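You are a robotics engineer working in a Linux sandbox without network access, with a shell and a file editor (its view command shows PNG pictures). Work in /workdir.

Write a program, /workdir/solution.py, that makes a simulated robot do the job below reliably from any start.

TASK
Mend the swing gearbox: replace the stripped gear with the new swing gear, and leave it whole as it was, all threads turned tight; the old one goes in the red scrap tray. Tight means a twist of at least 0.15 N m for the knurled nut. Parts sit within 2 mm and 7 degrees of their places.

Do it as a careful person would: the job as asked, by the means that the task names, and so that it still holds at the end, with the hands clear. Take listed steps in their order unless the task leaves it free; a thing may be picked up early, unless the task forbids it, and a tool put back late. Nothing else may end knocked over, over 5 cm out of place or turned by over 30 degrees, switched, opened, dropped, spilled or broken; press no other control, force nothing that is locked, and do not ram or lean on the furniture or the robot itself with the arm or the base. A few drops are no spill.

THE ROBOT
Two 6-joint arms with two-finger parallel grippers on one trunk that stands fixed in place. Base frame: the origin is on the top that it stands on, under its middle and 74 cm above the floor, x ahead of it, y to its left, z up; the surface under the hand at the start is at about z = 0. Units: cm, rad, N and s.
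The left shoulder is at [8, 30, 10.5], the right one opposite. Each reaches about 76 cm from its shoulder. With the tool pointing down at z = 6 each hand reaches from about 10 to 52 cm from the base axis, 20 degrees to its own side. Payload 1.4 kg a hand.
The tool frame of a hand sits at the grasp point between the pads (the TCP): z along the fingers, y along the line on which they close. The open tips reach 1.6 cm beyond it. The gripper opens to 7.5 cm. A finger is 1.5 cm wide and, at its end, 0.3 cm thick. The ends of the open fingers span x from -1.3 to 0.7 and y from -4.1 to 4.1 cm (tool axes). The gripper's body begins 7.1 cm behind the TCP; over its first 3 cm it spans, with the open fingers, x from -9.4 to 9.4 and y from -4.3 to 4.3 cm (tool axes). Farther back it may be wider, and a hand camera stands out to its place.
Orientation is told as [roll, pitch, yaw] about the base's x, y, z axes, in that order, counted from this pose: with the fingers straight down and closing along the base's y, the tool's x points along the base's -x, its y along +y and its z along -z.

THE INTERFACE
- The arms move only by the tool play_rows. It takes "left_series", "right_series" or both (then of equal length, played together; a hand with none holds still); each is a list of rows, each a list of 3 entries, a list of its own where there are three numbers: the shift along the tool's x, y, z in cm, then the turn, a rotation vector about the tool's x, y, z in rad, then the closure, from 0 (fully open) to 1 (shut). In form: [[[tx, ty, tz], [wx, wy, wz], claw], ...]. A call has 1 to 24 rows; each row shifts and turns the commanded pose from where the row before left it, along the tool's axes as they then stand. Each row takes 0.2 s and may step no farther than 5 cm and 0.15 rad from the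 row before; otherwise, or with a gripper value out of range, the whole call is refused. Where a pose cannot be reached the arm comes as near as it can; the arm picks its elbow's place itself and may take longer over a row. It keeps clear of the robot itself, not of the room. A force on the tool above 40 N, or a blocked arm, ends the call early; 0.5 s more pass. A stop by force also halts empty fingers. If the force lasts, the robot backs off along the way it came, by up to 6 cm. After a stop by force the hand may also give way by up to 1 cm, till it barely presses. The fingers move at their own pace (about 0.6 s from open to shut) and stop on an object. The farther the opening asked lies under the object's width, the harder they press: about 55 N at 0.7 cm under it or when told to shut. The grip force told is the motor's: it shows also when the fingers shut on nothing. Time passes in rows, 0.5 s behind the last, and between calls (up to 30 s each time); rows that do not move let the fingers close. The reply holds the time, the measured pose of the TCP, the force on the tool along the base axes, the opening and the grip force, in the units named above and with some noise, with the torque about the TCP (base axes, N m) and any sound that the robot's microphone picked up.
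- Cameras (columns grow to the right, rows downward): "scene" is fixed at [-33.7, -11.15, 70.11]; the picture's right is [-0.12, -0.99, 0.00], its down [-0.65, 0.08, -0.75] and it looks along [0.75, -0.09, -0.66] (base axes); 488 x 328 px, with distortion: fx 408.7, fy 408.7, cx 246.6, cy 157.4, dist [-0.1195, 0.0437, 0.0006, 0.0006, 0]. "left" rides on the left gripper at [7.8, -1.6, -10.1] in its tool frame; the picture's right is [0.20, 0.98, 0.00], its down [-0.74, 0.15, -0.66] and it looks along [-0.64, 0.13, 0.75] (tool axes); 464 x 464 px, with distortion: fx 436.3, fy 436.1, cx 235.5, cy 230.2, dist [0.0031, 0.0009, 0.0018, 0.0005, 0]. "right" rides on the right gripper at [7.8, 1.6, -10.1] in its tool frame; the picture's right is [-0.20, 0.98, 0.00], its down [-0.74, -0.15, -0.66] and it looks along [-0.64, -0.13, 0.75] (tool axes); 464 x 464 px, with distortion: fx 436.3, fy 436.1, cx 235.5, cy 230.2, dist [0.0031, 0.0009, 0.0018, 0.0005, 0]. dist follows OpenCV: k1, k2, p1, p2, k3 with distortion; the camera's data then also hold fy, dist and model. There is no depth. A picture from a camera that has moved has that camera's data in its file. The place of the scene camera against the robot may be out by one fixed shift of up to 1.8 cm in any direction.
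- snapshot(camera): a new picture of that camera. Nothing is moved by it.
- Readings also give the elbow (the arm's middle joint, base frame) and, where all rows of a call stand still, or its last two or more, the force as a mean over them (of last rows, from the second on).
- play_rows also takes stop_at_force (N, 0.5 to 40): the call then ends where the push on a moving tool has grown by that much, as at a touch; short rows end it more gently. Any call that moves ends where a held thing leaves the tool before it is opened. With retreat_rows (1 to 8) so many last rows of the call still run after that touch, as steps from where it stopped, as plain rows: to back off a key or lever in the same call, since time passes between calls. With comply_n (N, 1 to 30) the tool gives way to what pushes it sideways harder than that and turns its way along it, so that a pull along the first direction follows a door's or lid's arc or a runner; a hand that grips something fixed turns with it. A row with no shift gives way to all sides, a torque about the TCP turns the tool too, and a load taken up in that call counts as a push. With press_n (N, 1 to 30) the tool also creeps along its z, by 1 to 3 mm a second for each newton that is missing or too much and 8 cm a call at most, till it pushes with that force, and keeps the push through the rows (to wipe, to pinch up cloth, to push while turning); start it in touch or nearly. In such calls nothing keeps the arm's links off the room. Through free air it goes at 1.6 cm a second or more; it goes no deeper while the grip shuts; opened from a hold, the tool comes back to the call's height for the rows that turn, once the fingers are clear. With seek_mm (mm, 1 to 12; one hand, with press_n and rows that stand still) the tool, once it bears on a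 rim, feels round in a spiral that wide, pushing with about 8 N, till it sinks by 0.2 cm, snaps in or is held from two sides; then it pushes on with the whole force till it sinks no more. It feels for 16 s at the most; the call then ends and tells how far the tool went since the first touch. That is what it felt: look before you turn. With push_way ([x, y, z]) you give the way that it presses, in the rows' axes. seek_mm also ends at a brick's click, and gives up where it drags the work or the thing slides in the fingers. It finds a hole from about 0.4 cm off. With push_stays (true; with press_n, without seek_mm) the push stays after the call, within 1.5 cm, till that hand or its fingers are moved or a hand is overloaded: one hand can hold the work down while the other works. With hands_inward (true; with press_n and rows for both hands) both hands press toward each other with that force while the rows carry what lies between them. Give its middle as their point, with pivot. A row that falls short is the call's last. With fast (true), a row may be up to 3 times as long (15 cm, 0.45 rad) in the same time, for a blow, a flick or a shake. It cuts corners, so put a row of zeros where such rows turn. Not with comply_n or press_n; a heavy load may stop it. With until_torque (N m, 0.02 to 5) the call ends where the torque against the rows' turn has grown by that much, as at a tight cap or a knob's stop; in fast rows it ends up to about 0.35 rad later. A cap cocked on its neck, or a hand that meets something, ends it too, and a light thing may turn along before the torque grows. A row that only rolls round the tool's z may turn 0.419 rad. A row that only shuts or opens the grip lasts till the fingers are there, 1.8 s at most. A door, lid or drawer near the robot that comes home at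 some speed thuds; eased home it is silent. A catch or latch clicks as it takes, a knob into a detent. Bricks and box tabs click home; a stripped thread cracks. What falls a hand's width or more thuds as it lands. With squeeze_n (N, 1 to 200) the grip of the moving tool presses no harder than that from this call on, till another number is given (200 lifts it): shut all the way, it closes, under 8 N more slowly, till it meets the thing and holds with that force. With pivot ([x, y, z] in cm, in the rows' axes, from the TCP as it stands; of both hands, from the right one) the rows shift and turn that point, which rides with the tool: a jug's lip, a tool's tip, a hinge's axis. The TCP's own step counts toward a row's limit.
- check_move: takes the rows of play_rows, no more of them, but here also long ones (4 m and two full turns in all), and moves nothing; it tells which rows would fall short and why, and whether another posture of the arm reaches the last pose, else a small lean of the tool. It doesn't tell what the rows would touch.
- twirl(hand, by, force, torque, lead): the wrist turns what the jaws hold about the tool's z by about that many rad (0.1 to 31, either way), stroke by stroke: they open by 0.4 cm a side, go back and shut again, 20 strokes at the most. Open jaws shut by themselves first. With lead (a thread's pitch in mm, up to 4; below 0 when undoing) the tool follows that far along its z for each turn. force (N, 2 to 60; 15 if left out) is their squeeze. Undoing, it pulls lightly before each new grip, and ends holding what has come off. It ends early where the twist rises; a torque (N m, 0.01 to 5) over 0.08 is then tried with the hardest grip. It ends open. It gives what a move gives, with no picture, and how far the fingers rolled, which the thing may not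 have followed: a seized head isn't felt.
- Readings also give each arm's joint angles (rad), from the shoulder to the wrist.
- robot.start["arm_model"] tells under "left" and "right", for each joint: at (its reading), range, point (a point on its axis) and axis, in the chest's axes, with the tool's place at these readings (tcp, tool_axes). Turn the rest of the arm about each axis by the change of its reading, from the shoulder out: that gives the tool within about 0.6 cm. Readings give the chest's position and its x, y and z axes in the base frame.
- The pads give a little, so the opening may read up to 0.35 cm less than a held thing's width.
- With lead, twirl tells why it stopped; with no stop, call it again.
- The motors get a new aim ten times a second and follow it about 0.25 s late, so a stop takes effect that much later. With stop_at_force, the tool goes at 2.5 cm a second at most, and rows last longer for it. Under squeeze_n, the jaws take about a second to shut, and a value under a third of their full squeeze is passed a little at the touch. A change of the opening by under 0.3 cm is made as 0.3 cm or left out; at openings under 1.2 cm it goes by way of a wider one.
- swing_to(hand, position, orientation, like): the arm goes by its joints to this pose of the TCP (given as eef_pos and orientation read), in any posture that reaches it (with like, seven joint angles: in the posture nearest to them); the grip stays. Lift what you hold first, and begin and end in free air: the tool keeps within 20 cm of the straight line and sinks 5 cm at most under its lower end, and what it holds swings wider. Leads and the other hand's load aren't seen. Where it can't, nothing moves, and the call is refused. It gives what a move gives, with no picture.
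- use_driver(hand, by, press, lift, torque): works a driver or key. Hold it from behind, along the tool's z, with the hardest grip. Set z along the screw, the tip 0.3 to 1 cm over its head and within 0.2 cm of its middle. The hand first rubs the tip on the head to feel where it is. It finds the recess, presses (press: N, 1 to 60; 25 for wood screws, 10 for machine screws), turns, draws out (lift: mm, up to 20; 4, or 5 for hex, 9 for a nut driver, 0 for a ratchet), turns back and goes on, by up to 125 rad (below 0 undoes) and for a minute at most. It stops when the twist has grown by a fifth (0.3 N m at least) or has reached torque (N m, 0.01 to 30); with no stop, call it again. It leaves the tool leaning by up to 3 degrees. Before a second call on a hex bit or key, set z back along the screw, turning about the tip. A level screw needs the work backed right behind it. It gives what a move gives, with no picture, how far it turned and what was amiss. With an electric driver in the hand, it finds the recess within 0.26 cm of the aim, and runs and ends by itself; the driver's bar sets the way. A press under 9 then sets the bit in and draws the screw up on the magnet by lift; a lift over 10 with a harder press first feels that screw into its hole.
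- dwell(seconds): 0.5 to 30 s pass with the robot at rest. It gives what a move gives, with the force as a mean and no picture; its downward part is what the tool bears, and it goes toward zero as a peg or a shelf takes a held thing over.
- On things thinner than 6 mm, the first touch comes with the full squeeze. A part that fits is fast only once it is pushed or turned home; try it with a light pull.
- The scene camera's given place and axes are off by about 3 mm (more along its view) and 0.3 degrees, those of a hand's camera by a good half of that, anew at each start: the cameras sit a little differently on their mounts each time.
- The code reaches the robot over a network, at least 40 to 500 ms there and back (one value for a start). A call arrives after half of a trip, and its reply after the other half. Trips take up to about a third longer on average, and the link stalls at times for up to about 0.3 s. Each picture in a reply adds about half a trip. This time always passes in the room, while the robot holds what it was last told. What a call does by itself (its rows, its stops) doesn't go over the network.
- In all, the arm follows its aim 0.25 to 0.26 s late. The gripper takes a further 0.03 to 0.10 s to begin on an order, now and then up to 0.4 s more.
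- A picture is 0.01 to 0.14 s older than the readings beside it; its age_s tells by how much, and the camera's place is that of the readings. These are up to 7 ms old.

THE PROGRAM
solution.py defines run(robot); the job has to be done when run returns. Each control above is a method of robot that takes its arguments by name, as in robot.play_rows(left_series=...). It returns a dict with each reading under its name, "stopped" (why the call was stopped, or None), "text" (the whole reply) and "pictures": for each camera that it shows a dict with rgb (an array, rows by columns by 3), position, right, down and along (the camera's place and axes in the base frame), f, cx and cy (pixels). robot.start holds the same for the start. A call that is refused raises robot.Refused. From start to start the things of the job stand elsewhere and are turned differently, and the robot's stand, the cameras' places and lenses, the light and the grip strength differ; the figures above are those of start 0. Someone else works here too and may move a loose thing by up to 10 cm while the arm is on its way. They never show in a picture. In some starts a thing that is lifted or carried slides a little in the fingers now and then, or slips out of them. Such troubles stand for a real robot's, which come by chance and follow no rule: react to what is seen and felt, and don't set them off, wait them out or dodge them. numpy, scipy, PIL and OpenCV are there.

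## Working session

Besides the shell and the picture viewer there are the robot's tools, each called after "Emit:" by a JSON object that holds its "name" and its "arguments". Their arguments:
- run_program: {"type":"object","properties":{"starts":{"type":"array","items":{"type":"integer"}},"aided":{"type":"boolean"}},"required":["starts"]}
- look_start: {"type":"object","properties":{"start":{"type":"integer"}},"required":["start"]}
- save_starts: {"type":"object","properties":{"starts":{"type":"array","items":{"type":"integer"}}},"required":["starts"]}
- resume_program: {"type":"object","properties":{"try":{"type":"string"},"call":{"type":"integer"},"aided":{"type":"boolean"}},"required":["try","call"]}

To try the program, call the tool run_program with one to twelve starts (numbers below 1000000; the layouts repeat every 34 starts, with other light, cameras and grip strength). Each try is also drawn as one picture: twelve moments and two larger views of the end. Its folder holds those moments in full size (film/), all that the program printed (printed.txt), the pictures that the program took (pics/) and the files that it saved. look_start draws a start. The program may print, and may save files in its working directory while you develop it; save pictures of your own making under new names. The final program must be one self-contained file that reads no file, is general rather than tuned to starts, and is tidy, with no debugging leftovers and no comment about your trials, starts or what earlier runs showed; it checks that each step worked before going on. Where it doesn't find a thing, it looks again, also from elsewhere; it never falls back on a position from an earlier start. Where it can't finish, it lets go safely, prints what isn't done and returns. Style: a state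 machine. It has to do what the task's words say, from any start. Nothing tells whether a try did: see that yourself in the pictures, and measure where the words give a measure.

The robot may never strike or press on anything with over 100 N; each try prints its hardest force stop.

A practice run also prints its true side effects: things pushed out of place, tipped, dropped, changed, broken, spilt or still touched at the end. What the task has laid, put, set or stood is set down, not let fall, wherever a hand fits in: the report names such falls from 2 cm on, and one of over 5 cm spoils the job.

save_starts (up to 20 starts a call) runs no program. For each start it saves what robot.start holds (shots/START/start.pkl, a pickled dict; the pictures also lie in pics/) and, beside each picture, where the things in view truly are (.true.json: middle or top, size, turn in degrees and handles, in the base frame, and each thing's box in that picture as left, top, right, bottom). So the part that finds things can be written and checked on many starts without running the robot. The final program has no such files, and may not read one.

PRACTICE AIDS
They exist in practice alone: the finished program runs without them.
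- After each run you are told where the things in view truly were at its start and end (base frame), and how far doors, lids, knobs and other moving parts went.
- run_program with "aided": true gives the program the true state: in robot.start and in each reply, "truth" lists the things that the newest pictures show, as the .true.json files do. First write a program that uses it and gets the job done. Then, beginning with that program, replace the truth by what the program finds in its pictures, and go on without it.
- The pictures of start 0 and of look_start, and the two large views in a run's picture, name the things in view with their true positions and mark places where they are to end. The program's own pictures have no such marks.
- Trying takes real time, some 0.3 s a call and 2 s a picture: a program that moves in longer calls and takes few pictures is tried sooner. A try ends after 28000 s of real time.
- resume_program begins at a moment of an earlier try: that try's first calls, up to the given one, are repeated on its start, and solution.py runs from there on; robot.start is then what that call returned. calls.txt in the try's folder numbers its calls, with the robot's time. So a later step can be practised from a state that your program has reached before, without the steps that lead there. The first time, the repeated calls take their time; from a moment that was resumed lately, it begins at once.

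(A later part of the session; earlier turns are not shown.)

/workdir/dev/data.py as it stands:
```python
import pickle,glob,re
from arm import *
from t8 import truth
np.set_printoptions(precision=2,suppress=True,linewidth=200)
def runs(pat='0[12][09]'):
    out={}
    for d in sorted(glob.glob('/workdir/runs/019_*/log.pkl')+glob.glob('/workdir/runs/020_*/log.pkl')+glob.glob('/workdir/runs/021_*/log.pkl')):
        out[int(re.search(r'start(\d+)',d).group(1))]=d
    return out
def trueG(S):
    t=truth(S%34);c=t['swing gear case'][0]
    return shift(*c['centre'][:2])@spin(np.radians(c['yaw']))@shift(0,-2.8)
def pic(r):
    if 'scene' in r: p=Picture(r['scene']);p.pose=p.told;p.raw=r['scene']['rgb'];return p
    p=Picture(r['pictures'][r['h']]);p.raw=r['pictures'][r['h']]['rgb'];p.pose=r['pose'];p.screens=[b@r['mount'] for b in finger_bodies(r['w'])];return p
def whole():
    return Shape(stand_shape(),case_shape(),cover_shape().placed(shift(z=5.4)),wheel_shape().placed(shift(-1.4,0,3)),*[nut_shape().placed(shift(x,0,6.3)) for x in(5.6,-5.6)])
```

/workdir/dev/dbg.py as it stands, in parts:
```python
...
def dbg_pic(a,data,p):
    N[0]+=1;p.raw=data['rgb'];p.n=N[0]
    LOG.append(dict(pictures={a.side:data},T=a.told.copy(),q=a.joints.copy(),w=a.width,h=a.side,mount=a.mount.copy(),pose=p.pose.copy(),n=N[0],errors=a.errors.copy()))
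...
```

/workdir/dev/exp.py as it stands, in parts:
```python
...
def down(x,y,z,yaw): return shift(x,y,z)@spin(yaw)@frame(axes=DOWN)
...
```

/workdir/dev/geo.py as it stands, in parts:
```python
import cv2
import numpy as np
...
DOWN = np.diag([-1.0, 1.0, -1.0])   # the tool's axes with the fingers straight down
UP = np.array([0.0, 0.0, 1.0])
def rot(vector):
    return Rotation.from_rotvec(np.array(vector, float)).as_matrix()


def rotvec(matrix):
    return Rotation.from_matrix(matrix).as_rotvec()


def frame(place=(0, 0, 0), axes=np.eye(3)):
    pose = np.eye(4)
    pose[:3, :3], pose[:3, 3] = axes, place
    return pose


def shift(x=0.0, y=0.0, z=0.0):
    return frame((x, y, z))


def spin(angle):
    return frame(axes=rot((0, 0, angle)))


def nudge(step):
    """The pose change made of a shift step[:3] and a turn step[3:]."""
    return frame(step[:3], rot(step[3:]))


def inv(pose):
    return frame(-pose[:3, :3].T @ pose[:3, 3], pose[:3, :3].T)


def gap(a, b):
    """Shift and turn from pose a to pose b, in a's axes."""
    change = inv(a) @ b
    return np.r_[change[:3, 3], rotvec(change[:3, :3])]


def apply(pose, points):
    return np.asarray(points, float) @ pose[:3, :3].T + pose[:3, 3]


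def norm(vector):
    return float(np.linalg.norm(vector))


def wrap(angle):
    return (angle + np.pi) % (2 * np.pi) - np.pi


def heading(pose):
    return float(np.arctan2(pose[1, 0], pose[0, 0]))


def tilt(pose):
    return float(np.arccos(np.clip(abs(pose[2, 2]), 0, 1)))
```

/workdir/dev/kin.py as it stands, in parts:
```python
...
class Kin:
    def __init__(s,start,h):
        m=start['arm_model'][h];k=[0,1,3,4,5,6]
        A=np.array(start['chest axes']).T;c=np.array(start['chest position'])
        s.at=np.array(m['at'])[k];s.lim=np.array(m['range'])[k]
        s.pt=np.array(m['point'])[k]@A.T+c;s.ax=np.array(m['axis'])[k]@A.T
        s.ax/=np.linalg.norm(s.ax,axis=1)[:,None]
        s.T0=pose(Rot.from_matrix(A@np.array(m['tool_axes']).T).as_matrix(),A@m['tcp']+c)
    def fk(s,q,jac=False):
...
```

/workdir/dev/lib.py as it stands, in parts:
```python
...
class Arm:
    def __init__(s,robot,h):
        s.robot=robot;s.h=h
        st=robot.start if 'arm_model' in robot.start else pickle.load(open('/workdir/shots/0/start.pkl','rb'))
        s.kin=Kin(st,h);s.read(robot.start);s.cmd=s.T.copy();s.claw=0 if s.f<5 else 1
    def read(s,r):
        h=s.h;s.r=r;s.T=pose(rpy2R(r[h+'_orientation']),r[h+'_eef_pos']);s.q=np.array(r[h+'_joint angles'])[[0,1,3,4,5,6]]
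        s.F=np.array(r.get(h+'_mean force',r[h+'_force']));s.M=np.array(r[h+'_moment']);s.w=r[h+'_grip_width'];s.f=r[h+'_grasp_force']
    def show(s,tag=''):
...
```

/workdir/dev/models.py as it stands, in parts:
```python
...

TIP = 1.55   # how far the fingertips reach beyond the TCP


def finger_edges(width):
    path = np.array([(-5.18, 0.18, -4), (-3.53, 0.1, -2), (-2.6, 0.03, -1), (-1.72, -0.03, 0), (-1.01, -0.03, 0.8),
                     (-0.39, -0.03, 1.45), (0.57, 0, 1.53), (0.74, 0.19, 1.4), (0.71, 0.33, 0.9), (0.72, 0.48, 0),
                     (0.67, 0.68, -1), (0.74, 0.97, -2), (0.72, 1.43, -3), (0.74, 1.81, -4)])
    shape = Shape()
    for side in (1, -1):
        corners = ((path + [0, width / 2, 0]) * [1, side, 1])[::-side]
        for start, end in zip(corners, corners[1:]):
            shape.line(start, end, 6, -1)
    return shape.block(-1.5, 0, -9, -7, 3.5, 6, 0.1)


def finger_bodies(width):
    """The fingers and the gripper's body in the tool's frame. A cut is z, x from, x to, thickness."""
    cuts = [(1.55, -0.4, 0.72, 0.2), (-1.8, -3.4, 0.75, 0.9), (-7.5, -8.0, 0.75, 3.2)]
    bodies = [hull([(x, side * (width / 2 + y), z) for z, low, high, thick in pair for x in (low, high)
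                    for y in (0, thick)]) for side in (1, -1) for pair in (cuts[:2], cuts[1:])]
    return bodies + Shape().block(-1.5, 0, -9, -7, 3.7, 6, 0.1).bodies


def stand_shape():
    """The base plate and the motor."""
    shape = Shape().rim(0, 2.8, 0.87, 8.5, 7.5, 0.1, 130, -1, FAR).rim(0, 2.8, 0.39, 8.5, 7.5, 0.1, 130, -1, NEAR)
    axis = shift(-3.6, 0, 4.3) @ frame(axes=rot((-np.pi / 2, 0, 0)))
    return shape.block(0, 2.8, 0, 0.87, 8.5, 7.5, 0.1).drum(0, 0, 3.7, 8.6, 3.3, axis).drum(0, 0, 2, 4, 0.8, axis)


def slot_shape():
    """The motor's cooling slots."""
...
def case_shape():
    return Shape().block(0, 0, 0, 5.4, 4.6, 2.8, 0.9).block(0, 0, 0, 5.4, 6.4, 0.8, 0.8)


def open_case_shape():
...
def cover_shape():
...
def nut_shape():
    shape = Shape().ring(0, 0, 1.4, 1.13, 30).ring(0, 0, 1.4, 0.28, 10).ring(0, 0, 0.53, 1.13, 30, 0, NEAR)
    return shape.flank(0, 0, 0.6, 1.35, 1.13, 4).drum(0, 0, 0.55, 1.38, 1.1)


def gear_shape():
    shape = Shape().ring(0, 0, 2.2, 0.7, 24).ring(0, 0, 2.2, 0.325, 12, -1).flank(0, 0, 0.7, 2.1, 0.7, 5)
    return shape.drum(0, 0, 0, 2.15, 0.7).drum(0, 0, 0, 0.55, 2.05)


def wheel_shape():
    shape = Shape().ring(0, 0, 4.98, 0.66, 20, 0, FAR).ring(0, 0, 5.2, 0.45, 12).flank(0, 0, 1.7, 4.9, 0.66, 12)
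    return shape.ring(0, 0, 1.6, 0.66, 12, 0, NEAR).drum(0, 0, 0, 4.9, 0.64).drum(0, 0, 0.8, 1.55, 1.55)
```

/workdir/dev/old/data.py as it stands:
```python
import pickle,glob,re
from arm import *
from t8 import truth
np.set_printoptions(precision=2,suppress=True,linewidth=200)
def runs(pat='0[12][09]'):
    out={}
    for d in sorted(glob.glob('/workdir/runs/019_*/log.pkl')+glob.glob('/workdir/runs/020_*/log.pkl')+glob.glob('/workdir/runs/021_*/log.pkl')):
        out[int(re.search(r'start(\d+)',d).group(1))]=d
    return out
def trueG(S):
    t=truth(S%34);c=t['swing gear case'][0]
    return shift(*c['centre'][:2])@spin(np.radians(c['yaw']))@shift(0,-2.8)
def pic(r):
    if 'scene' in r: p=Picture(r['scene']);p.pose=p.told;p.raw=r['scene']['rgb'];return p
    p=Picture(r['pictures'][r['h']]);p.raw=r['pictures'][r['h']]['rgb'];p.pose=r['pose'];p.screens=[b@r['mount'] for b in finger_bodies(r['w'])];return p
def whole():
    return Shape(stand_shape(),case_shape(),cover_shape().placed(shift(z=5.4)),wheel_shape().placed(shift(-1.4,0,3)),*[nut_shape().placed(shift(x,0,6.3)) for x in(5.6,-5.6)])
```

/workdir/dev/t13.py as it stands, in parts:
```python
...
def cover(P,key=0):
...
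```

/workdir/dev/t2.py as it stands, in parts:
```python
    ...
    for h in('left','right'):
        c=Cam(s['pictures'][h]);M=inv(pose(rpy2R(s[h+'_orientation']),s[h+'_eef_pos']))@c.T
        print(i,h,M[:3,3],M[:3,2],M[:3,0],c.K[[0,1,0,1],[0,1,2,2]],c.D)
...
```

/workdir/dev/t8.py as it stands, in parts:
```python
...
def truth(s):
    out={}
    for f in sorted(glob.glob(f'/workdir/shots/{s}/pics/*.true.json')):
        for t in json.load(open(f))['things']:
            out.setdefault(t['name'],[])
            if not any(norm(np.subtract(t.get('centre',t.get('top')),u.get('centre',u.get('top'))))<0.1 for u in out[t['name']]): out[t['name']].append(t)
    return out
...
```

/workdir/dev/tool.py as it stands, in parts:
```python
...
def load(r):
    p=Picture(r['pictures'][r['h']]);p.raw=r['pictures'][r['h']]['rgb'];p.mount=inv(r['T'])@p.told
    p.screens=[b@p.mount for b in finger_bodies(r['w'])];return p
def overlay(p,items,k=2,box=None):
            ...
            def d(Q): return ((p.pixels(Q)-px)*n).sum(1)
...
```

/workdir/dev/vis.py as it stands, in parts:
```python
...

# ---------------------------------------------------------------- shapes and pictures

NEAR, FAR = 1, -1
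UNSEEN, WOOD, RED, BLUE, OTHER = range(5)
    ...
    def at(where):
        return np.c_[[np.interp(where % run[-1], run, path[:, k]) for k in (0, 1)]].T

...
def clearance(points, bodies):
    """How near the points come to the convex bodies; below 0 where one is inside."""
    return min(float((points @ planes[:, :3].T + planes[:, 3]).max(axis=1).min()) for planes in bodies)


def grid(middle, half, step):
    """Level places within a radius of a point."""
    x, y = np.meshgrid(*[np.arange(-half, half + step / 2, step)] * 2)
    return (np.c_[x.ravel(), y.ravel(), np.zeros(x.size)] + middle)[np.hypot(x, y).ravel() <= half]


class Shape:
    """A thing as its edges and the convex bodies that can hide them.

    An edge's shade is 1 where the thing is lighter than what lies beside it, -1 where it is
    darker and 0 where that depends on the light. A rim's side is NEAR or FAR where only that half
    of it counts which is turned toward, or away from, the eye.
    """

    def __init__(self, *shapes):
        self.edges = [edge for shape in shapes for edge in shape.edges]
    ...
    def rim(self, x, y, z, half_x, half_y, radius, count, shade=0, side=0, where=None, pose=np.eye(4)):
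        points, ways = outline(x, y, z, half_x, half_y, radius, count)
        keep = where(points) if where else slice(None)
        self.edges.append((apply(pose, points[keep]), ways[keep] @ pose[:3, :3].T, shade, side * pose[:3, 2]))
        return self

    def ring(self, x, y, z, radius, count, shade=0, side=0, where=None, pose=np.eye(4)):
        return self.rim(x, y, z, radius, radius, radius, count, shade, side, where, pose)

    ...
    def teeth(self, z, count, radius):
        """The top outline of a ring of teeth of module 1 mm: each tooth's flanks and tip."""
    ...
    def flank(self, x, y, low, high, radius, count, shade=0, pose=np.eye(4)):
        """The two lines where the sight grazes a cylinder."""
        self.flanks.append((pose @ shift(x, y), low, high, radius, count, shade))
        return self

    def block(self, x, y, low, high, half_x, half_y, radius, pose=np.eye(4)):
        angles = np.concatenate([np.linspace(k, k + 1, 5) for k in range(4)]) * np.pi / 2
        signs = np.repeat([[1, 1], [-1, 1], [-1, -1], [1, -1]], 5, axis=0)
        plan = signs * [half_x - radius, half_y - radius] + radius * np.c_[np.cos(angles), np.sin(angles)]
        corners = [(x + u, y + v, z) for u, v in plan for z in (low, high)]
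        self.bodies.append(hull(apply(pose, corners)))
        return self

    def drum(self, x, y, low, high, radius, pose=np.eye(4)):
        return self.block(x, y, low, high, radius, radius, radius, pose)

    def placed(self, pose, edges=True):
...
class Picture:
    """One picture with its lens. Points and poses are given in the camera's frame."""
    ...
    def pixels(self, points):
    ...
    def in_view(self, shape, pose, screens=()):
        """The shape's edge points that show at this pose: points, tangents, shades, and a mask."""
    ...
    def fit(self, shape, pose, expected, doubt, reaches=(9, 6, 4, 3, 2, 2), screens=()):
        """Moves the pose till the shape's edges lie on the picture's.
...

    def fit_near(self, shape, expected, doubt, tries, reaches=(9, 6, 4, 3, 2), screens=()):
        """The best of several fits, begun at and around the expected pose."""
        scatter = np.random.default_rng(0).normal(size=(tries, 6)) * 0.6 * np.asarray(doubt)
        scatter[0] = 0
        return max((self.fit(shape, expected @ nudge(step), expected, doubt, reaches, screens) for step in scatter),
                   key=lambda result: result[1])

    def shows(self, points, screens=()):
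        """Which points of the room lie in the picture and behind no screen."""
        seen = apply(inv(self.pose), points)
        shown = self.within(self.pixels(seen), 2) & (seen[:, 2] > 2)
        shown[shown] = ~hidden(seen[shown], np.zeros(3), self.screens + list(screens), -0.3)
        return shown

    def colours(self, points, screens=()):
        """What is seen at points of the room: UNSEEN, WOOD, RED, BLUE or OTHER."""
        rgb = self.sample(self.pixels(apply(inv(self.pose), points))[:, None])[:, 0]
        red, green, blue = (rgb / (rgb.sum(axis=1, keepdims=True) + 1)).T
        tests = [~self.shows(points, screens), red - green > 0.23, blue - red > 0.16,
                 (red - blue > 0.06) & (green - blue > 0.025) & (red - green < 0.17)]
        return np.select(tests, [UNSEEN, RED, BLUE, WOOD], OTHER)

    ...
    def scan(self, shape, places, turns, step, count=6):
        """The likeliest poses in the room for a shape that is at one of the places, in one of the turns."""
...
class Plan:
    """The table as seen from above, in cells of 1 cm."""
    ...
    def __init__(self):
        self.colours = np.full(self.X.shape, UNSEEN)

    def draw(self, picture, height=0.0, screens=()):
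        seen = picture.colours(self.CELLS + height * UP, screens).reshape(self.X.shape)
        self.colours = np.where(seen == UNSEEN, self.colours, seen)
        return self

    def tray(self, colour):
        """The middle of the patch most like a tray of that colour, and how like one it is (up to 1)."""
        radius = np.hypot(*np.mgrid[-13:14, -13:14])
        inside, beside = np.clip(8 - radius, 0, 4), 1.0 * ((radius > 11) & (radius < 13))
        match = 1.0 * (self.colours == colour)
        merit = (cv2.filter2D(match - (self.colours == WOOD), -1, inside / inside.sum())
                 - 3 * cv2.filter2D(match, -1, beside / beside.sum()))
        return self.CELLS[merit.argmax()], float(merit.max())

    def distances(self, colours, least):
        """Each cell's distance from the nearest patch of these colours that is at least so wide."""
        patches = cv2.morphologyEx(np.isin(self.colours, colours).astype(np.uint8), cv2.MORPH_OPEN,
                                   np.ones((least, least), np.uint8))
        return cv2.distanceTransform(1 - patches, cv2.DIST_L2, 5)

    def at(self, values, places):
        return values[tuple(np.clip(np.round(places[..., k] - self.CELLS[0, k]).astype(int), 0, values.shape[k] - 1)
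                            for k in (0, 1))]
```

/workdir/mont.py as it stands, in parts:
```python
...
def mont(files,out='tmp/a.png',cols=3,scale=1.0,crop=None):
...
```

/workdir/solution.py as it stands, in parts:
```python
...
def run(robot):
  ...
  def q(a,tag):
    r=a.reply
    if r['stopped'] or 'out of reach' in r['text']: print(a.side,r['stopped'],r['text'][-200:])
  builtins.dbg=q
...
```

```bash
cd /workdir/dev && python3 - <<'EOF'
s=open('vis.py').read()
s=s.replace('''        match = 1.0 * (self.colours == colour)
        merit = (cv2.filter2D(match - (self.colours == WOOD), -1, inside / inside.sum())
                 - 3 * cv2.filter2D(match, -1, beside / beside.sum()))
''','''        match, wood = 1.0 * (self.colours == colour), 1.0 * (self.colours == WOOD)
        merit = (cv2.filter2D(match - wood, -1, inside / inside.sum())
                 * np.clip(3 * cv2.filter2D(wood - 3 * match, -1, beside / beside.sum()), 0, 1))
''')
open('vis.py','w').write(s)

s=open('models.py').read()
a=s.index('def finger_edges');b=s.index('def finger_bodies')
s=s[:a]+'''FINGER = np.array([(-5.18, 0.18, -4), (-3.53, 0.1, -2), (-2.6, 0.03, -1), (-1.72, -0.03, 0), (-1.01, -0.03, 0.8),
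                   (-0.39, -0.03, 1.45), (0.57, 0, 1.53), (0.74, 0.19, 1.4), (0.71, 0.33, 0.9), (0.72, 0.48, 0),
                   (0.67, 0.68, -1), (0.74, 0.97, -2), (0.72, 1.43, -3), (0.74, 1.81, -4)])


def finger_edges(width):
    shape = Shape()
    for side in (1, -1):
        corners = ((FINGER + [0, width / 2, 0]) * [1, side, 1])[::-side]
        for start, end in zip(corners, corners[1:]):
            shape.line(start, end, 6, -1)
    return shape.block(-1.5, 0, -9, -7, 3.5, 6, 0.1)


def hand_points(width):
    """Points on the fingers and round the gripper's body, in the tool's frame."""
    finger = np.vstack([FINGER, (FINGER[1:] + FINGER[:-1]) / 2]) + [0, width / 2, 0]
    body = [(x, y, z) for x in np.linspace(-9.4, 9.4, 11) for y in (-4.3, -2, 0, 2, 4.3) for z in (-7.1, -12)]
    return np.vstack([finger, finger * [1, -1, 1], body])


'''+s[b:]
s=s.replace("TIP = 1.55   # how far the fingertips reach beyond the TCP\n\n\n","")
s=s.replace('''    shape = Shape().ring(0, 0, 2.2, 0.7, 24).ring(0, 0, 2.2, 0.325, 12, -1).flank(0, 0, 0.7, 2.1, 0.7, 5)
''','''    shape = Shape().ring(0, 0, 2.2, 0.7, 24).ring(0, 0, 2.2, 0.325, 12, -1).flank(0, 0, 0.7, 2.1, 0.7, 5)
''')
open('models.py','w').write(s)
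EOF
cat > arm.py <<'EOF'
from models import *

# ---------------------------------------------------------------- the arms

JOINTS = [0, 1, 3, 4, 5, 6]   # the third of the seven joints that are told does not move
FULL_OPEN = 7.5
NEAREST = 13.0                # how near its own foot a hand may travel
SPARE = 0.06                  # rad that a planned pose leaves to the joints' ends


class Trouble(Exception):
    """A step has not worked."""


class Chain:
    """An arm's kinematics, from the model that comes with the start."""

    def __init__(self, start, side):
        model = start["arm_model"][side]
        chest = frame(start["chest position"], np.array(start["chest axes"]).T)
        self.home = np.array(model["at"])[JOINTS]
        self.limits = np.array(model["range"])[JOINTS]
        self.points = apply(chest, np.array(model["point"])[JOINTS])
        self.axes = np.array(model["axis"])[JOINTS] @ chest[:3, :3].T
        self.axes /= np.linalg.norm(self.axes, axis=1)[:, None]
        self.tool = chest @ frame(model["tcp"], Rotation.from_matrix(np.array(model["tool_axes"]).T).as_matrix())
        self.foot = self.points[0, :2]

    def links(self, angles):
        """The tool's pose, and a point on each joint's axis and that axis."""
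        pose, points, axes = np.eye(4), [], []
        turns = Rotation.from_rotvec(self.axes * (angles - self.home)[:, None]).as_matrix()
        for point, axis, turn in zip(self.points, self.axes, turns):
            points.append(apply(pose, point))
            axes.append(pose[:3, :3] @ axis)
            pose = pose @ frame(point - turn @ point, turn)
        return pose @ self.tool, np.array(points), np.array(axes)

    def pose(self, angles):
        return self.links(angles)[0]

    def bearing(self, place):
        return float(np.arctan2(place[1] - self.foot[1], place[0] - self.foot[0]))

    def range(self, place):
        return norm(place[:2] - self.foot)

    def angles(self, pose):
        """The joint angles for a pose, whatever their ranges; None where it is too far."""
        guess, bearing = self.home.copy(), self.bearing(pose[:3, 3])
        guess[0] = bearing * self.axes[0, 2]
        guess[5] = wrap(heading(pose @ frame(axes=DOWN)) - bearing) * self.axes[5, 2]
        for _ in range(30):
            now, points, axes = self.links(guess)
            miss = np.r_[pose[:3, 3] - now[:3, 3], 20 * rotvec(pose[:3, :3] @ now[:3, :3].T)]
            if abs(miss).max() < 1e-3:
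                return guess
            slopes = np.vstack([np.cross(axes, now[:3, 3] - points).T, 20 * axes.T])
            step = slopes.T @ np.linalg.solve(slopes @ slopes.T + 0.3 * np.eye(6), miss)
            guess = guess + step * min(1.0, 0.5 / abs(step).max())
        return None


class Arm:
    """One arm. Its poses are true ones: the readings plus their errors, as far as these are learnt."""

    def __init__(self, robot, side, start):
        self.robot, self.side = robot, side
        self.chain = Chain(start, side)
        # The six joints' errors, the height's error, and the gearbox's x, y and turn.
        self.errors = np.zeros(10)
        self.spread = np.diag(np.square([0.02, 0.02, 0.02, 0.04, 0.04, 0.06, 0.4, 0, 0, 0]))
        self.read(start)
        self.command = self.told
        self.claw = 0.0
        picture = Picture(start["pictures"][side])
        self.mount = self.told_mount = inv(self.told) @ picture.told
        self.mount_share = 0.0
        self.learn_mount(picture)

    def read(self, reply):
        self.reply = reply
        axes = Rotation.from_euler("xyz", reply[self.side + "_orientation"]).as_matrix() @ DOWN
        self.told = frame(reply[self.side + "_eef_pos"], axes)
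        self.width = reply[self.side + "_grip_width"]

    # What is learnt

    def learn_mount(self, picture):
        """Finds how the camera sits on the hand from where it shows the open fingers."""
        expected = inv(self.told_mount)
        tool, share = picture.fit(finger_edges(self.width), expected, expected, [0.15] * 3 + [0.0025] * 3,
                                  (14, 10, 8, 6, 4, 3, 2))
        if share > max(self.mount_share, 0.4):
            self.mount, self.mount_share = inv(tool), share

    def learn_errors(self, seen, moved):
        """A Kalman step on a sighting of the gearbox, which stands level on the table."""
        angles = self.chain.angles(self.told)

        def miss(errors):
            sighting = shift(z=errors[6]) @ self.chain.pose(angles + errors[:6]) @ self.mount @ seen
            return gap(shift(*errors[7:9]) @ spin(errors[9]), sighting)

        if moved:
            sighting = self.pose @ self.mount @ seen
            self.errors[7:] = *sighting[:2, 3], heading(sighting)
            self.spread[7:] = self.spread[:, 7:] = 0
            self.spread[7:, 7:] = np.diag([9.0, 9.0, 0.1])
        self.spread += np.diag(np.square([0.0005] * 6 + [0.02] * 3 + [0.001]))
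        before, noise = self.errors.copy(), np.diag(np.square([0.08] * 3 + [0.005] * 3))
        for _ in range(3):
            now = miss(self.errors)
            slopes = np.array([miss(self.errors + 1e-5 * axis) - now for axis in np.eye(10)]).T / 1e-5
            gain = self.spread @ slopes.T @ np.linalg.inv(slopes @ self.spread @ slopes.T + noise)
            self.errors = before - gain @ (now + slopes @ (before - self.errors))
        self.spread -= gain @ slopes @ self.spread

    def true(self, told):
        angles = self.chain.angles(told)
        return told if angles is None else shift(z=self.errors[6]) @ self.chain.pose(angles + self.errors[:6])

    def angles(self, pose):
        angles = self.chain.angles(shift(z=-self.errors[6]) @ pose)
        return None if angles is None else angles - self.errors[:6]

    def asked(self, pose):
        """The command for a true pose."""
        angles = self.angles(pose)
        return pose if angles is None else self.chain.pose(angles)

    @property
    def pose(self):
        return self.true(self.told)

    # Planning

    def reaches(self, pose):
        angles, (low, high) = self.angles(pose), self.chain.limits.T
        return angles is not None and bool(((angles > low + SPARE) & (angles < high - SPARE)).all())

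    def facing(self, place, roll=0.0, lean=0.0):
        """A tool pose: rolled against its bearing, with the fingers leaning away from the arm's foot."""
        axes = rot((0, -lean, 0)) @ rot((0, 0, roll)) @ DOWN
        return shift(*place) @ spin(self.chain.bearing(place)) @ frame(axes=axes)

    def stance(self, pose):
        """The roll and the lean of a tool pose."""
        axes = rot((0, 0, -self.chain.bearing(pose[:3, 3]))) @ pose[:3, :3] @ DOWN
        lean = np.arctan2(-axes[0, 2], axes[2, 2])
        return heading(frame(axes=rot((0, lean, 0)) @ axes)), lean

    def reachable(self, place, roll=0.0, lean=0.0):
        """The pose at this place that leans no more than the arm needs to get there, or None."""
        poses = (self.facing(place, roll, more) for more in np.arange(lean, 0.9, 0.04))
        return next(filter(self.reaches, poses), None)

    def lookout(self, inward):
        """A pose near the arm's foot that overlooks the table at this angle toward the robot's middle."""
        bearing = -inward if self.side == "left" else inward
        return self.facing(np.r_[self.chain.foot + 14 * np.array([np.cos(bearing), np.sin(bearing)]), 15.5], 0, 0.12)

    def viewpoint(self, target, height, roll=0.0, row=-0.22):
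        """A pose at this height from which the camera shows the target clear of the fingers, or None."""
        way = self.chain.bearing(target) + roll
        for back in np.arange(0.0, 22, 1.5):
            place = np.r_[target[:2] - back * np.array([np.cos(way), np.sin(way)]), height]
            pose = self.reachable(place, wrap(way - self.chain.bearing(place)))
            if pose is not None:
                seen = apply(inv(pose @ self.mount), target)
                if seen[1] > row * seen[2] or self.chain.range(place) < NEAREST - 2:
                    return pose
        return None

    def line(self, start, goal, step):
        """Commands along the straight way between two."""
        way = gap(start, goal)
        count = int(max(1, np.ceil(norm(way[:3]) / step), np.ceil(norm(way[3:]) / 0.14)))
        return [start @ nudge(way * (k + 1) / count) for k in range(count)]

    # Moving

    def play(self, commands, may_stop=False, **options):
        """Plays one row for each command. Returns why it was stopped, if it may stop."""
        for first in range(0, len(commands), 24):
            rows = []
            for command in commands[first:first + 24]:
                step = gap(self.command, command)
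                rows.append([step[:3].tolist(), step[3:].tolist(), self.claw])
                self.command = command
            self.read(self.robot.play_rows(**{self.side + "_series": rows}, **options))
            dbg(self, len(rows), options)
            stopped = self.reply["stopped"] or ("out of reach" if "out of reach" in self.reply["text"] else None)
            if stopped:
                self.command = self.told
                if may_stop:
                    return stopped
                raise Trouble(f"the {self.side} arm was stopped: {stopped}")
        return None

    def sync(self):
        """In free air no joint rests farther from its command than its friction allows."""
        now, asked = self.chain.angles(self.told), self.chain.angles(self.command)
        if now is not None and asked is not None:
            self.command = self.chain.pose(now + np.clip(asked - now, -0.007, 0.007))

    def move(self, goal, step=1.5, **options):
        return self.play(self.line(self.command, self.asked(goal), step), **options)

    def rise(self, by, step=1.0):
        """Moves straight up. Returns how far the hand has followed."""
        start = self.told[2, 3]
        self.move(shift(z=by) @ self.true(self.command), step)
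        return self.told[2, 3] - start

    def travel(self, goal, height=0.0):
        """Goes up to a height, across at that height, and down to the goal."""
        if goal is None:
            raise Trouble(f"the {self.side} arm does not reach far enough")
        self.sync()
        start = self.true(self.command)
        ends = [start[:3, 3], goal[:3, 3]]
        corners = [ends[0]] + [np.r_[end[:2], max(end[2], height)] for end in ends] + [ends[1]]
        stances = np.repeat([self.stance(start), self.stance(goal)], 2, axis=0)
        nearest = min(NEAREST, *map(self.chain.range, ends))
        commands = [self.command]
        for leg in range(3):
            way, turn = corners[leg + 1] - corners[leg], stances[leg + 1] - stances[leg]
            count = int(np.ceil(max(norm(way) / 2.4, norm(turn) / 0.12) - 0.1))
            for share in np.arange(1, count + 1) / max(count, 1):
                place = corners[leg] + share * way
                place[:2] += (place[:2] - self.chain.foot) * max(0.0, nearest / self.chain.range(place) - 1)
                pose = self.reachable(place, *(stances[leg] + share * turn))
                if pose is not None:
                    commands += self.line(commands[-1], self.asked(pose), 3.0)
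        self.play(commands[1:] + self.line(commands[-1], self.asked(goal), 3.0))

    def settle(self, goal, within=0.05, tries=6):
        """Goes to a pose in free air and works off what the joints' friction leaves."""
        aim = self.asked(goal)
        for attempt in range(tries):
            self.sync()
            miss = gap(self.told, aim)
            if norm(miss[:3]) < within and norm(miss[3:]) < within / 5:
                break
            far = attempt == 0 and norm(miss[:3]) > 0.5
            self.play(self.line(self.command, aim if far else self.command @ nudge(0.8 * miss), 1.0))

    def lower(self, goal, step=0.3):
        """Feels its way straight down to a pose, keeping to that line. True if something bears it."""
        self.sync()
        aim, slack, aside = self.asked(goal), self.told[2, 3] - self.command[2, 3], np.zeros(2)
        while self.told[2, 3] - self.command[2, 3] - slack < 0.35:
            left = self.told[2, 3] - aim[2, 3]
            if left < 0.05:
                return False
            line = self.asked(shift(z=left) @ goal)
            trim = np.clip(aside + 0.6 * (line[:2, 3] - self.told[:2, 3]), -0.35, 0.35) - aside
            drop = min(step, left + 0.05)
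            aside += trim
            way = self.asked(shift(z=left - drop) @ goal)[:3, 3] - line[:3, 3] + np.r_[trim, 0]
            self.play([shift(*way / 2) @ self.command, shift(*way) @ self.command])
        return True

    def wiggle(self, middle, radius):
        """Circles and rocks a little about a point while the push stays."""
        start, commands = self.command, []
        for k in range(1, 25):
            size, angle = np.sin(k * np.pi / 24), k * np.pi / 4
            swing = size * np.array([radius * np.cos(angle), radius * np.sin(angle), -0.2, 0.025 * np.sin(0.6 * angle),
                                     0.025 * np.cos(0.6 * angle), 0.04 * np.sin(1.4 * angle)])
            commands.append(shift(*middle) @ nudge(swing) @ shift(*-middle) @ start)
        self.play(commands)

    def turn(self, axis, angle, step, rise=0.0, **options):
        """Turns the hand about the upright through a point, anticlockwise seen from above."""
        start, count = self.true(self.command), int(np.ceil(abs(angle) / step))
        poses = [shift(*axis + UP * rise * share) @ spin(angle * share) @ shift(*-axis) @ start
                 for share in np.arange(1, count + 1) / max(count, 1)]
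        return self.play([self.asked(pose) for pose in poses], may_stop=True, fast=step > 0.14, **options)

    def open(self, width):
        self.claw = float(np.clip(1 - width / FULL_OPEN, 0, 1))
        self.play([self.command])
        self.sync()

    def shut(self, force):
        self.claw = 1.0
        self.play([self.command], squeeze_n=force)

    def look(self):
        data = self.robot.snapshot(camera=self.side)["pictures"][self.side]
        picture = Picture(data)
        if self.width > FULL_OPEN - 0.1 and self.mount_share < 0.8:
            self.learn_mount(picture)
        picture.pose = self.pose @ self.mount
        picture.screens = [planes @ self.mount for planes in finger_bodies(self.width)]
        dbg_pic(self, data, picture)
        return picture
EOF
cat > t20.py <<'EOF'
from data import *
import time,sys
sys.path.insert(0,'..');from mont import mont
from tool import overlay
ims=[]
for S,f in runs().items():
    L=pickle.load(open(f,'rb'));t=truth(S%34);r=[r for r in L if r['tag']=='blu'][0];p=pic(r);t0=time.time()
    c,m=Plan().draw(p,1.0).tray(BLUE);rough=Shape(gear_shape()).ring(0,0,0.6,2.2,40,0,FAR).ring(0,0,0.1,2.2,40,0,NEAR)
    P=grid(c+[0,0,0.4],12,0.25);P=P[p.shows(P)]
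    C=p.scan(rough,P,[np.eye(4)],0.25,4);t1=time.time()-t0;F=[]
    for T in C:
        E=inv(p.pose)@T;d=[.4,.4,.5,.04,.04,1e-3];T1,s1=p.fit(rough,E,E,d,(6,4,3))
        d[5]=1;T2,s2=max([p.fit(gear_shape().teeth(0.6,44,2.175),T1@spin(k*np.pi/88),E,d,(3,2,2)) for k in range(4)],key=lambda b:b[1])
        F.append((s2,s1,T2,T1))
    b=max(F,key=lambda b:b[0]);print(S,np.array([f[:2] for f in F]).ravel(),(p.pose@b[2])[:3,3]-t['new swing gear'][0]['centre']+[0,0,1.1],gap(b[2],b[3])[:3],'%.1f %.1f'%(t1,time.time()-t0))
    u=p.pixels(b[2][:3,3]).astype(int);u=np.clip(u,60,400);ims.append(overlay(p,[(gear_shape().teeth(0.6,44,2.175),b[2])],2,(u[0]-55,u[1]-50,u[0]+55,u[1]+60)))
mont(ims,'/workdir/tmp/a.png',7,1)
EOF
OMP_NUM_THREADS=1 python3 t20.py
```

```text
37 [0.874 0.71  0.202 0.247 0.312 0.266 0.201 0.278] [-0.296 -0.557 -0.333] [-0.205 -0.041  0.244] 0.2 0.5
41 [0.913 0.661 0.207 0.26  0.204 0.249 0.173 0.24 ] [-1.279  1.039  0.47 ] [ 0.16   0.317 -0.447] 0.1 0.4
43 [0.882 0.629 0.418 0.297 0.225 0.277 0.195 0.276] [-0.652  1.285  0.593] [ 0.149  0.45  -0.612] 0.1 0.3
35 [0.928 0.725 0.181 0.199 0.212 0.28  0.248 0.284] [-0.038 -0.636 -0.074] [0.001 0.008 0.029] 0.1 0.3
36 [0.91  0.597 0.21  0.246 0.38  0.315 0.205 0.272] [-0.381  2.149  0.726] [ 0.225  0.428 -0.747] 0.1 0.3
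38 [0.935 0.723 0.498 0.293 0.204 0.238 0.214 0.263] [ 0.351 -0.322  0.022] [-0.004  0.03  -0.023] 0.1 0.3
39 [0.931 0.729 0.152 0.223 0.122 0.169 0.1   0.12 ] [ 0.196 -0.564  0.055] [ 0.021  0.042 -0.026] 0.1 0.3
40 [0.6   0.495 0.285 0.348 0.24  0.249 0.218 0.281] [ 0.674  0.114 -0.004] [0.035 0.024 0.08 ] 0.1 0.3
42 [0.896 0.511 0.185 0.219 0.156 0.202 0.319 0.258] [0.088 0.591 0.265] [ 0.163  0.338 -0.37 ] 0.1 0.3
44 [0.766 0.664 0.225 0.268 0.168 0.223 0.235 0.267] [-1.515 -0.107 -0.764] [-0.252 -0.061  0.258] 0.1 0.3
45 [0.914 0.676 0.65  0.494 0.235 0.231 0.219 0.247] [0.32  0.113 0.134] [-0.016  0.008  0.043] 0.1 0.3
46 [0.445 0.502 0.211 0.254 0.198 0.254 0.23  0.268] [-0.583  2.946  0.157] [-0.068 -0.024  0.056] 0.1 0.4
47 [0.933 0.729 0.195 0.244 0.262 0.214 0.11  0.133] [ 0.395 -1.826 -0.079] [ 0.098  0.063 -0.125] 0.1 0.3
48 [0.911 0.62  0.136 0.131 0.216 0.303 0.219 0.248] [ 0.776 -0.101  0.428] [ 0.398  0.07  -0.34 ] 0.1 0.4
```

View /workdir/tmp/a.png

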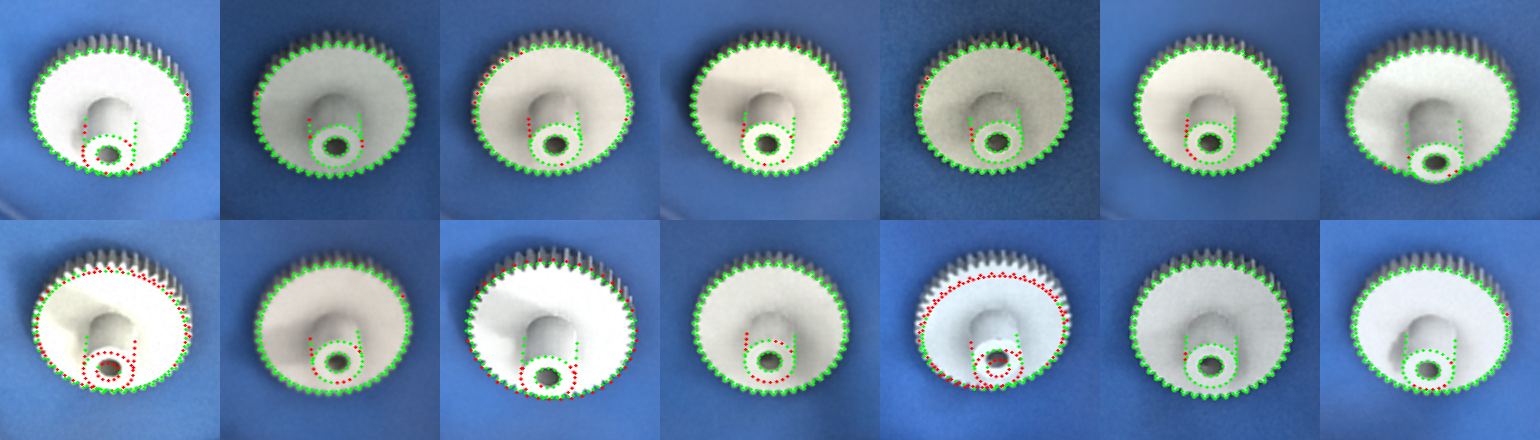

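```bash
cd /workdir/dev && python3 - <<'EOF'
s=open('arm.py').read()
a=s.index('    def facing(');b=s.index('    def lookout(')
s=s[:a]+'''    def facing(self, place, roll=0.0, lean=0.0, sway=0.0):
        """A tool pose: rolled against its bearing, the fingers leaning away from the arm's foot and to the side."""
        axes = rot((sway, -lean, 0)) @ rot((0, 0, roll)) @ DOWN
        return shift(*place) @ spin(self.chain.bearing(place)) @ frame(axes=axes)

    def stance(self, pose):
        """The roll, lean and sway of a tool pose."""
        axes = rot((0, 0, -self.chain.bearing(pose[:3, 3]))) @ pose[:3, :3] @ DOWN
        swing = np.cross(UP, axes[:, 2]) / np.sinc(tilt(pose) / np.pi)
        return heading(frame(axes=rot(-swing) @ axes)), -swing[1], swing[0]

    def reachable(self, place, roll=0.0, lean=0.0, sway=0.0):
        """The pose at this place that leans no more than the arm needs to get there, or None."""
        poses = (self.facing(place, roll, more, sway) for more in np.arange(lean, 0.9, 0.04))
        return next(filter(self.reaches, poses), None)

    def above(self, pose, height):
        """The pose raised to a height, leaning as far as that takes."""
        return self.reachable(np.r_[pose[:2, 3], max(height, pose[2, 3])], *self.stance(pose))

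'''+s[b:]
open('arm.py','w').write(s)
EOF
cat > parts.py <<'EOF'
from arm import *

# ---------------------------------------------------------------- the parts

SEAT, LOOSE, HAND, SCRAP = "in its place", "on the table", "in the hand", "in the scrap tray"
PITCH = 0.08   # of the studs' thread


@dataclass(eq=False)
class Part:
    """A part of the gearbox. Its pose is in the gearbox's frame, the room's or the tool's, as it is at."""

    name: str
    shape: Shape
    seat: np.ndarray        # its pose in the mended gearbox
    top: float
    radius: float           # of the discs that make its footprint
    hang: float             # the TCP's height over its bottom when it is held
    width: float            # what the grip then reads
    opening: float
    squeeze: float
    gates: tuple            # heights of its bottom at which it is lined up on the way in
    rest: float             # the height at which it comes to rest when put in
    discs: tuple = (0.0,)   # x of those discs
    teeth: tuple = ()       # the height, number and radius of its teeth
    keyed: bool = False     # it goes back turned as it was
    fin: bool = False       # it is held by a fin along its x
    threaded: bool = False
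    at: str = SEAT
    pose: np.ndarray = None

    def __post_init__(self):
        self.pose = self.seat

    def outline(self):
        """The shape with its teeth as a plain rim."""
        if not self.teeth:
            return self.shape
        height, _, radius = self.teeth
        return Shape(self.shape).ring(0, 0, height, radius + 0.02, 36).ring(0, 0, height - 0.6, radius + 0.05, 24, 0, NEAR)

    def fit(self, picture, base, offset, doubt, tries):
        """Fits the part, expected at base @ offset, with the doubt in base's axes. Returns its pose and share."""
        rough, results = self.outline().placed(offset), []
        for step in scatter(doubt, tries):
            pose, share = picture.fit(rough, base @ nudge(step), base, doubt, (7, 5, 3, 2))
            results.append((pose, share))
        pose, share = max(results, key=lambda result: result[1])
        if not self.teeth:
            return pose @ offset, share
        fine, results = Shape(self.shape).teeth(*self.teeth), []
        for start in (pose, base):
            for phase in np.arange(-2, 2) * np.pi / 2 / self.teeth[1]:
                turned = offset @ spin(phase)
                fitted, share = picture.fit(fine.placed(turned), start, base, doubt, (4, 3, 2, 2))
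                results.append((fitted @ turned, share))
        return max(results, key=lambda result: result[1])

    def holds(self):
        """The tool's poses, in the part's frame, at which it can be gripped, each with what it costs."""
        for lean in (0.0, 0.12, -0.12, 0.24, -0.24, 0.34, 0.44, 0.52, 0.6):
            for turn in (0, np.pi) if self.fin else np.arange(24) * np.pi / 12:
                place = shift(1.5) @ spin(turn) @ shift(-0.3) if self.fin else spin(turn)
                yield place @ frame(self.hang * UP, rot((0, -lean, 0)) @ DOWN), 12 * abs(lean)


def make_nut(name, x):
    return Part(name, nut_shape(), shift(x, 0, 6.3), top=1.4, radius=1.2, hang=2.15, width=2.15, opening=3.3,
                squeeze=25, gates=(7.6,), rest=6.75, threaded=True)


def make_gear(name):
    return Part(name, gear_shape(), shift(1.6, 0, 3), top=2.2, radius=2.3, hang=2.45, width=1.3, opening=2.3,
                squeeze=35, gates=(5.9, 4.9), rest=3.0, teeth=(0.6, 44, 2.175))


def make_wheel():
    return Part("worm wheel", wheel_shape(), shift(-1.4, 0, 3), top=5.2, radius=1.8, hang=5.2, width=1.2, opening=2.7,
                squeeze=40, gates=(5.8, 4.9), rest=3.0, teeth=(1.6, 34, 1.68), keyed=True)


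def make_cover():
    return Part("cover", cover_shape(), shift(0, 0, 5.4), top=2.1, radius=3.2, hang=2.62, width=0.32, opening=2.0,
                squeeze=45, gates=(8.6, 7.5), rest=5.4, discs=(-3.5, 0.0, 3.5), keyed=True, fin=True)
EOF
sed -i 's/^import cv2$/from dataclasses import dataclass\n\nimport cv2/' geo.py
python3 - <<'EOF'
s=open('vis.py').read()
s=s.replace('''        scatter = np.random.default_rng(0).normal(size=(tries, 6)) * 0.6 * np.asarray(doubt)
        scatter[0] = 0
        return max((self.fit(shape, expected @ nudge(step), expected, doubt, reaches, screens) for step in scatter),
                   key=lambda result: result[1])
''','''        fits = (self.fit(shape, expected @ nudge(step), expected, doubt, reaches) for step in scatter(doubt, tries))
        return max(fits, key=lambda result: result[1])
''').replace("def fit_near(self, shape, expected, doubt, tries, reaches=(9, 6, 4, 3, 2), screens=()):","def fit_near(self, shape, expected, doubt, tries, reaches):")
s=s.replace('''class Shape:
''','''def scatter(doubt, count):
    """Pose changes within a doubt; the first is none."""
    steps = np.random.default_rng(0).normal(size=(count, 6)) * 0.6 * np.asarray(doubt)
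    return steps * (np.arange(count) > 0)[:, None]


class Shape:
''')
open('vis.py','w').write(s)
s=open('parts.py').read()
s=s.replace('''        rough, results = self.outline().placed(offset), []
        for step in scatter(doubt, tries):
            pose, share = picture.fit(rough, base @ nudge(step), base, doubt, (7, 5, 3, 2))
            results.append((pose, share))
        pose, share = max(results, key=lambda result: result[1])
''','''        pose, share = picture.fit_near(self.outline().placed(offset), base, doubt, tries, (7, 5, 3, 2))
''')
open('parts.py','w').write(s)
EOF
cat > bench.py <<'EOF'
from parts import *

# ---------------------------------------------------------------- what is known of the work

GOOD = 0.55   # the share of a thing's edges that makes a sighting
BEARINGS = np.radians([50, 25, 0, 75, -25]), np.radians([-12, 12, 37, 62, 87, -37])


class Bench:
    """Where the gearbox, its parts and the trays are, and the looks that keep this up to date."""

    def __init__(self, robot):
        self.robot = robot
        self.arms = [Arm(robot, side, robot.start) for side in ("left", "right")]
        self.arm = None
        self.box, self.box_share = None, GOOD
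        self.trays, self.tray_merits = {}, {RED: 0.3, BLUE: 0.25}
        self.plan = Plan()
        self.nuts = [make_nut("first nut", 5.6), make_nut("second nut", -5.6)]
        self.cover, self.wheel = make_cover(), make_wheel()
        self.old_gear, self.new_gear = make_gear("stripped gear"), make_gear("new gear")
        self.new_gear.at, self.new_gear.pose = LOOSE, None
        self.parts = self.nuts + [self.cover, self.wheel, self.old_gear, self.new_gear]
        self.grip, self.grip_share = None, 0.0   # how the held part lay in the hand when it was taken

    @property
    def held(self):
        return next((part for part in self.parts if part.at == HAND), None)

    def where(self, part):
        """The part's pose in the room."""
        return {SEAT: self.box, HAND: self.arm.pose}.get(part.at, np.eye(4)) @ part.pose

    def box_shape(self, without=None):
        """The gearbox as it now stands, in its own frame."""
        shapes = [stand_shape(), case_shape() if self.cover.at == SEAT else open_case_shape()]
        for part in self.parts:
            if part.at == SEAT and part is not without:
                plain = part in (self.cover, self.wheel) and norm(gap(part.seat, part.pose)[:3]) < 0.05
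                shapes.append(part.shape.placed(part.pose, edges=plain))
        return Shape(*shapes)

    def bodies(self, without=None):
        """The bodies of the gearbox and of the loose parts, in the room."""
        shapes = [part.shape.placed(part.pose) for part in self.parts
                  if part.at == LOOSE and part.pose is not None and part is not without]
        return Shape(self.box_shape(without).placed(self.box), *shapes).bodies

    def room(self, tool, width, without):
        """How far the hand at this pose keeps from the table, the robot's columns and all other bodies."""
        fixed = Shape().drum(0, 0, 0, 60, 6)
        for arm in self.arms:
            if arm is not self.arm:
                fixed.drum(*arm.chain.foot, 0, 40, 7)
        points = apply(tool, hand_points(width))
        return min(points[:, 2].min(), clearance(points, fixed.bodies + self.bodies(without)))

    # The gearbox

    def find_box(self, picture):
        """Searches a picture for the gearbox. Returns its pose in the camera's frame and its share."""
        feet = np.array([arm.chain.foot for arm in self.arms])
        places = Plan.CELLS[np.linalg.norm(Plan.CELLS[:, None, :2] - feet, axis=2).min(axis=1) < 48]
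        places = places[picture.shows(places + 4 * UP) & (places[:, 0] > 3)]
        best, shape, doubt = (None, 0.0), self.box_shape(), [2, 2, 2, 0.05, 0.05, 0.15]
        if len(places):
            for pose in picture.scan(shape, places, [spin(turn) for turn in np.arange(36) * np.pi / 18], 1.0):
                expected = inv(picture.pose) @ pose
                seen, share = picture.fit_near(shape, expected, 0.4 * np.array(doubt), 3, (14, 12, 9, 6, 4, 3))
                seen, share = picture.fit(Shape(shape, slot_shape()), seen, expected, doubt, (5, 3, 2, 2))
                share *= min(1.0, len(picture.in_view(shape, seen)[0]) / 160)
                best = max(best, (seen, share), key=lambda result: result[1])
        dbg_log('find_box %.2f' % best[1], None if best[0] is None else (picture.pose @ best[0])[:3, 3])
        return best

    def adopt_box(self, picture, seen):
        """Takes a sighting of the gearbox, and learns the arm's errors from it."""
        change = gap(self.box, picture.pose @ seen)
        moved = not self.arm.errors.any() or norm(change[:2]) > 1.0 or abs(change[5]) > 0.1
        self.arm.learn_errors(seen, moved)
        picture.pose = self.arm.pose @ self.arm.mount
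        self.box = picture.pose @ seen
        dbg_box(self, picture, seen, change, moved)

    def sight_box(self, picture, search):
        """Refits the gearbox where it should be; with search, also wherever else in the picture."""
        shape, expected, doubt = self.box_shape(), inv(picture.pose) @ self.box, np.array([0.3] * 3 + [0.012] * 3)
        seen, share = expected, 0.0
        if len(picture.in_view(shape, expected)[0]) >= (50 if search else 120):
            for tries, reaches in ((1, (7, 5, 3)), (8, (14, 9, 6, 4, 3))):
                if share < 0.65:
                    seen, _ = picture.fit_near(shape, expected, doubt * (1.5 if tries > 1 else 1), tries, reaches)
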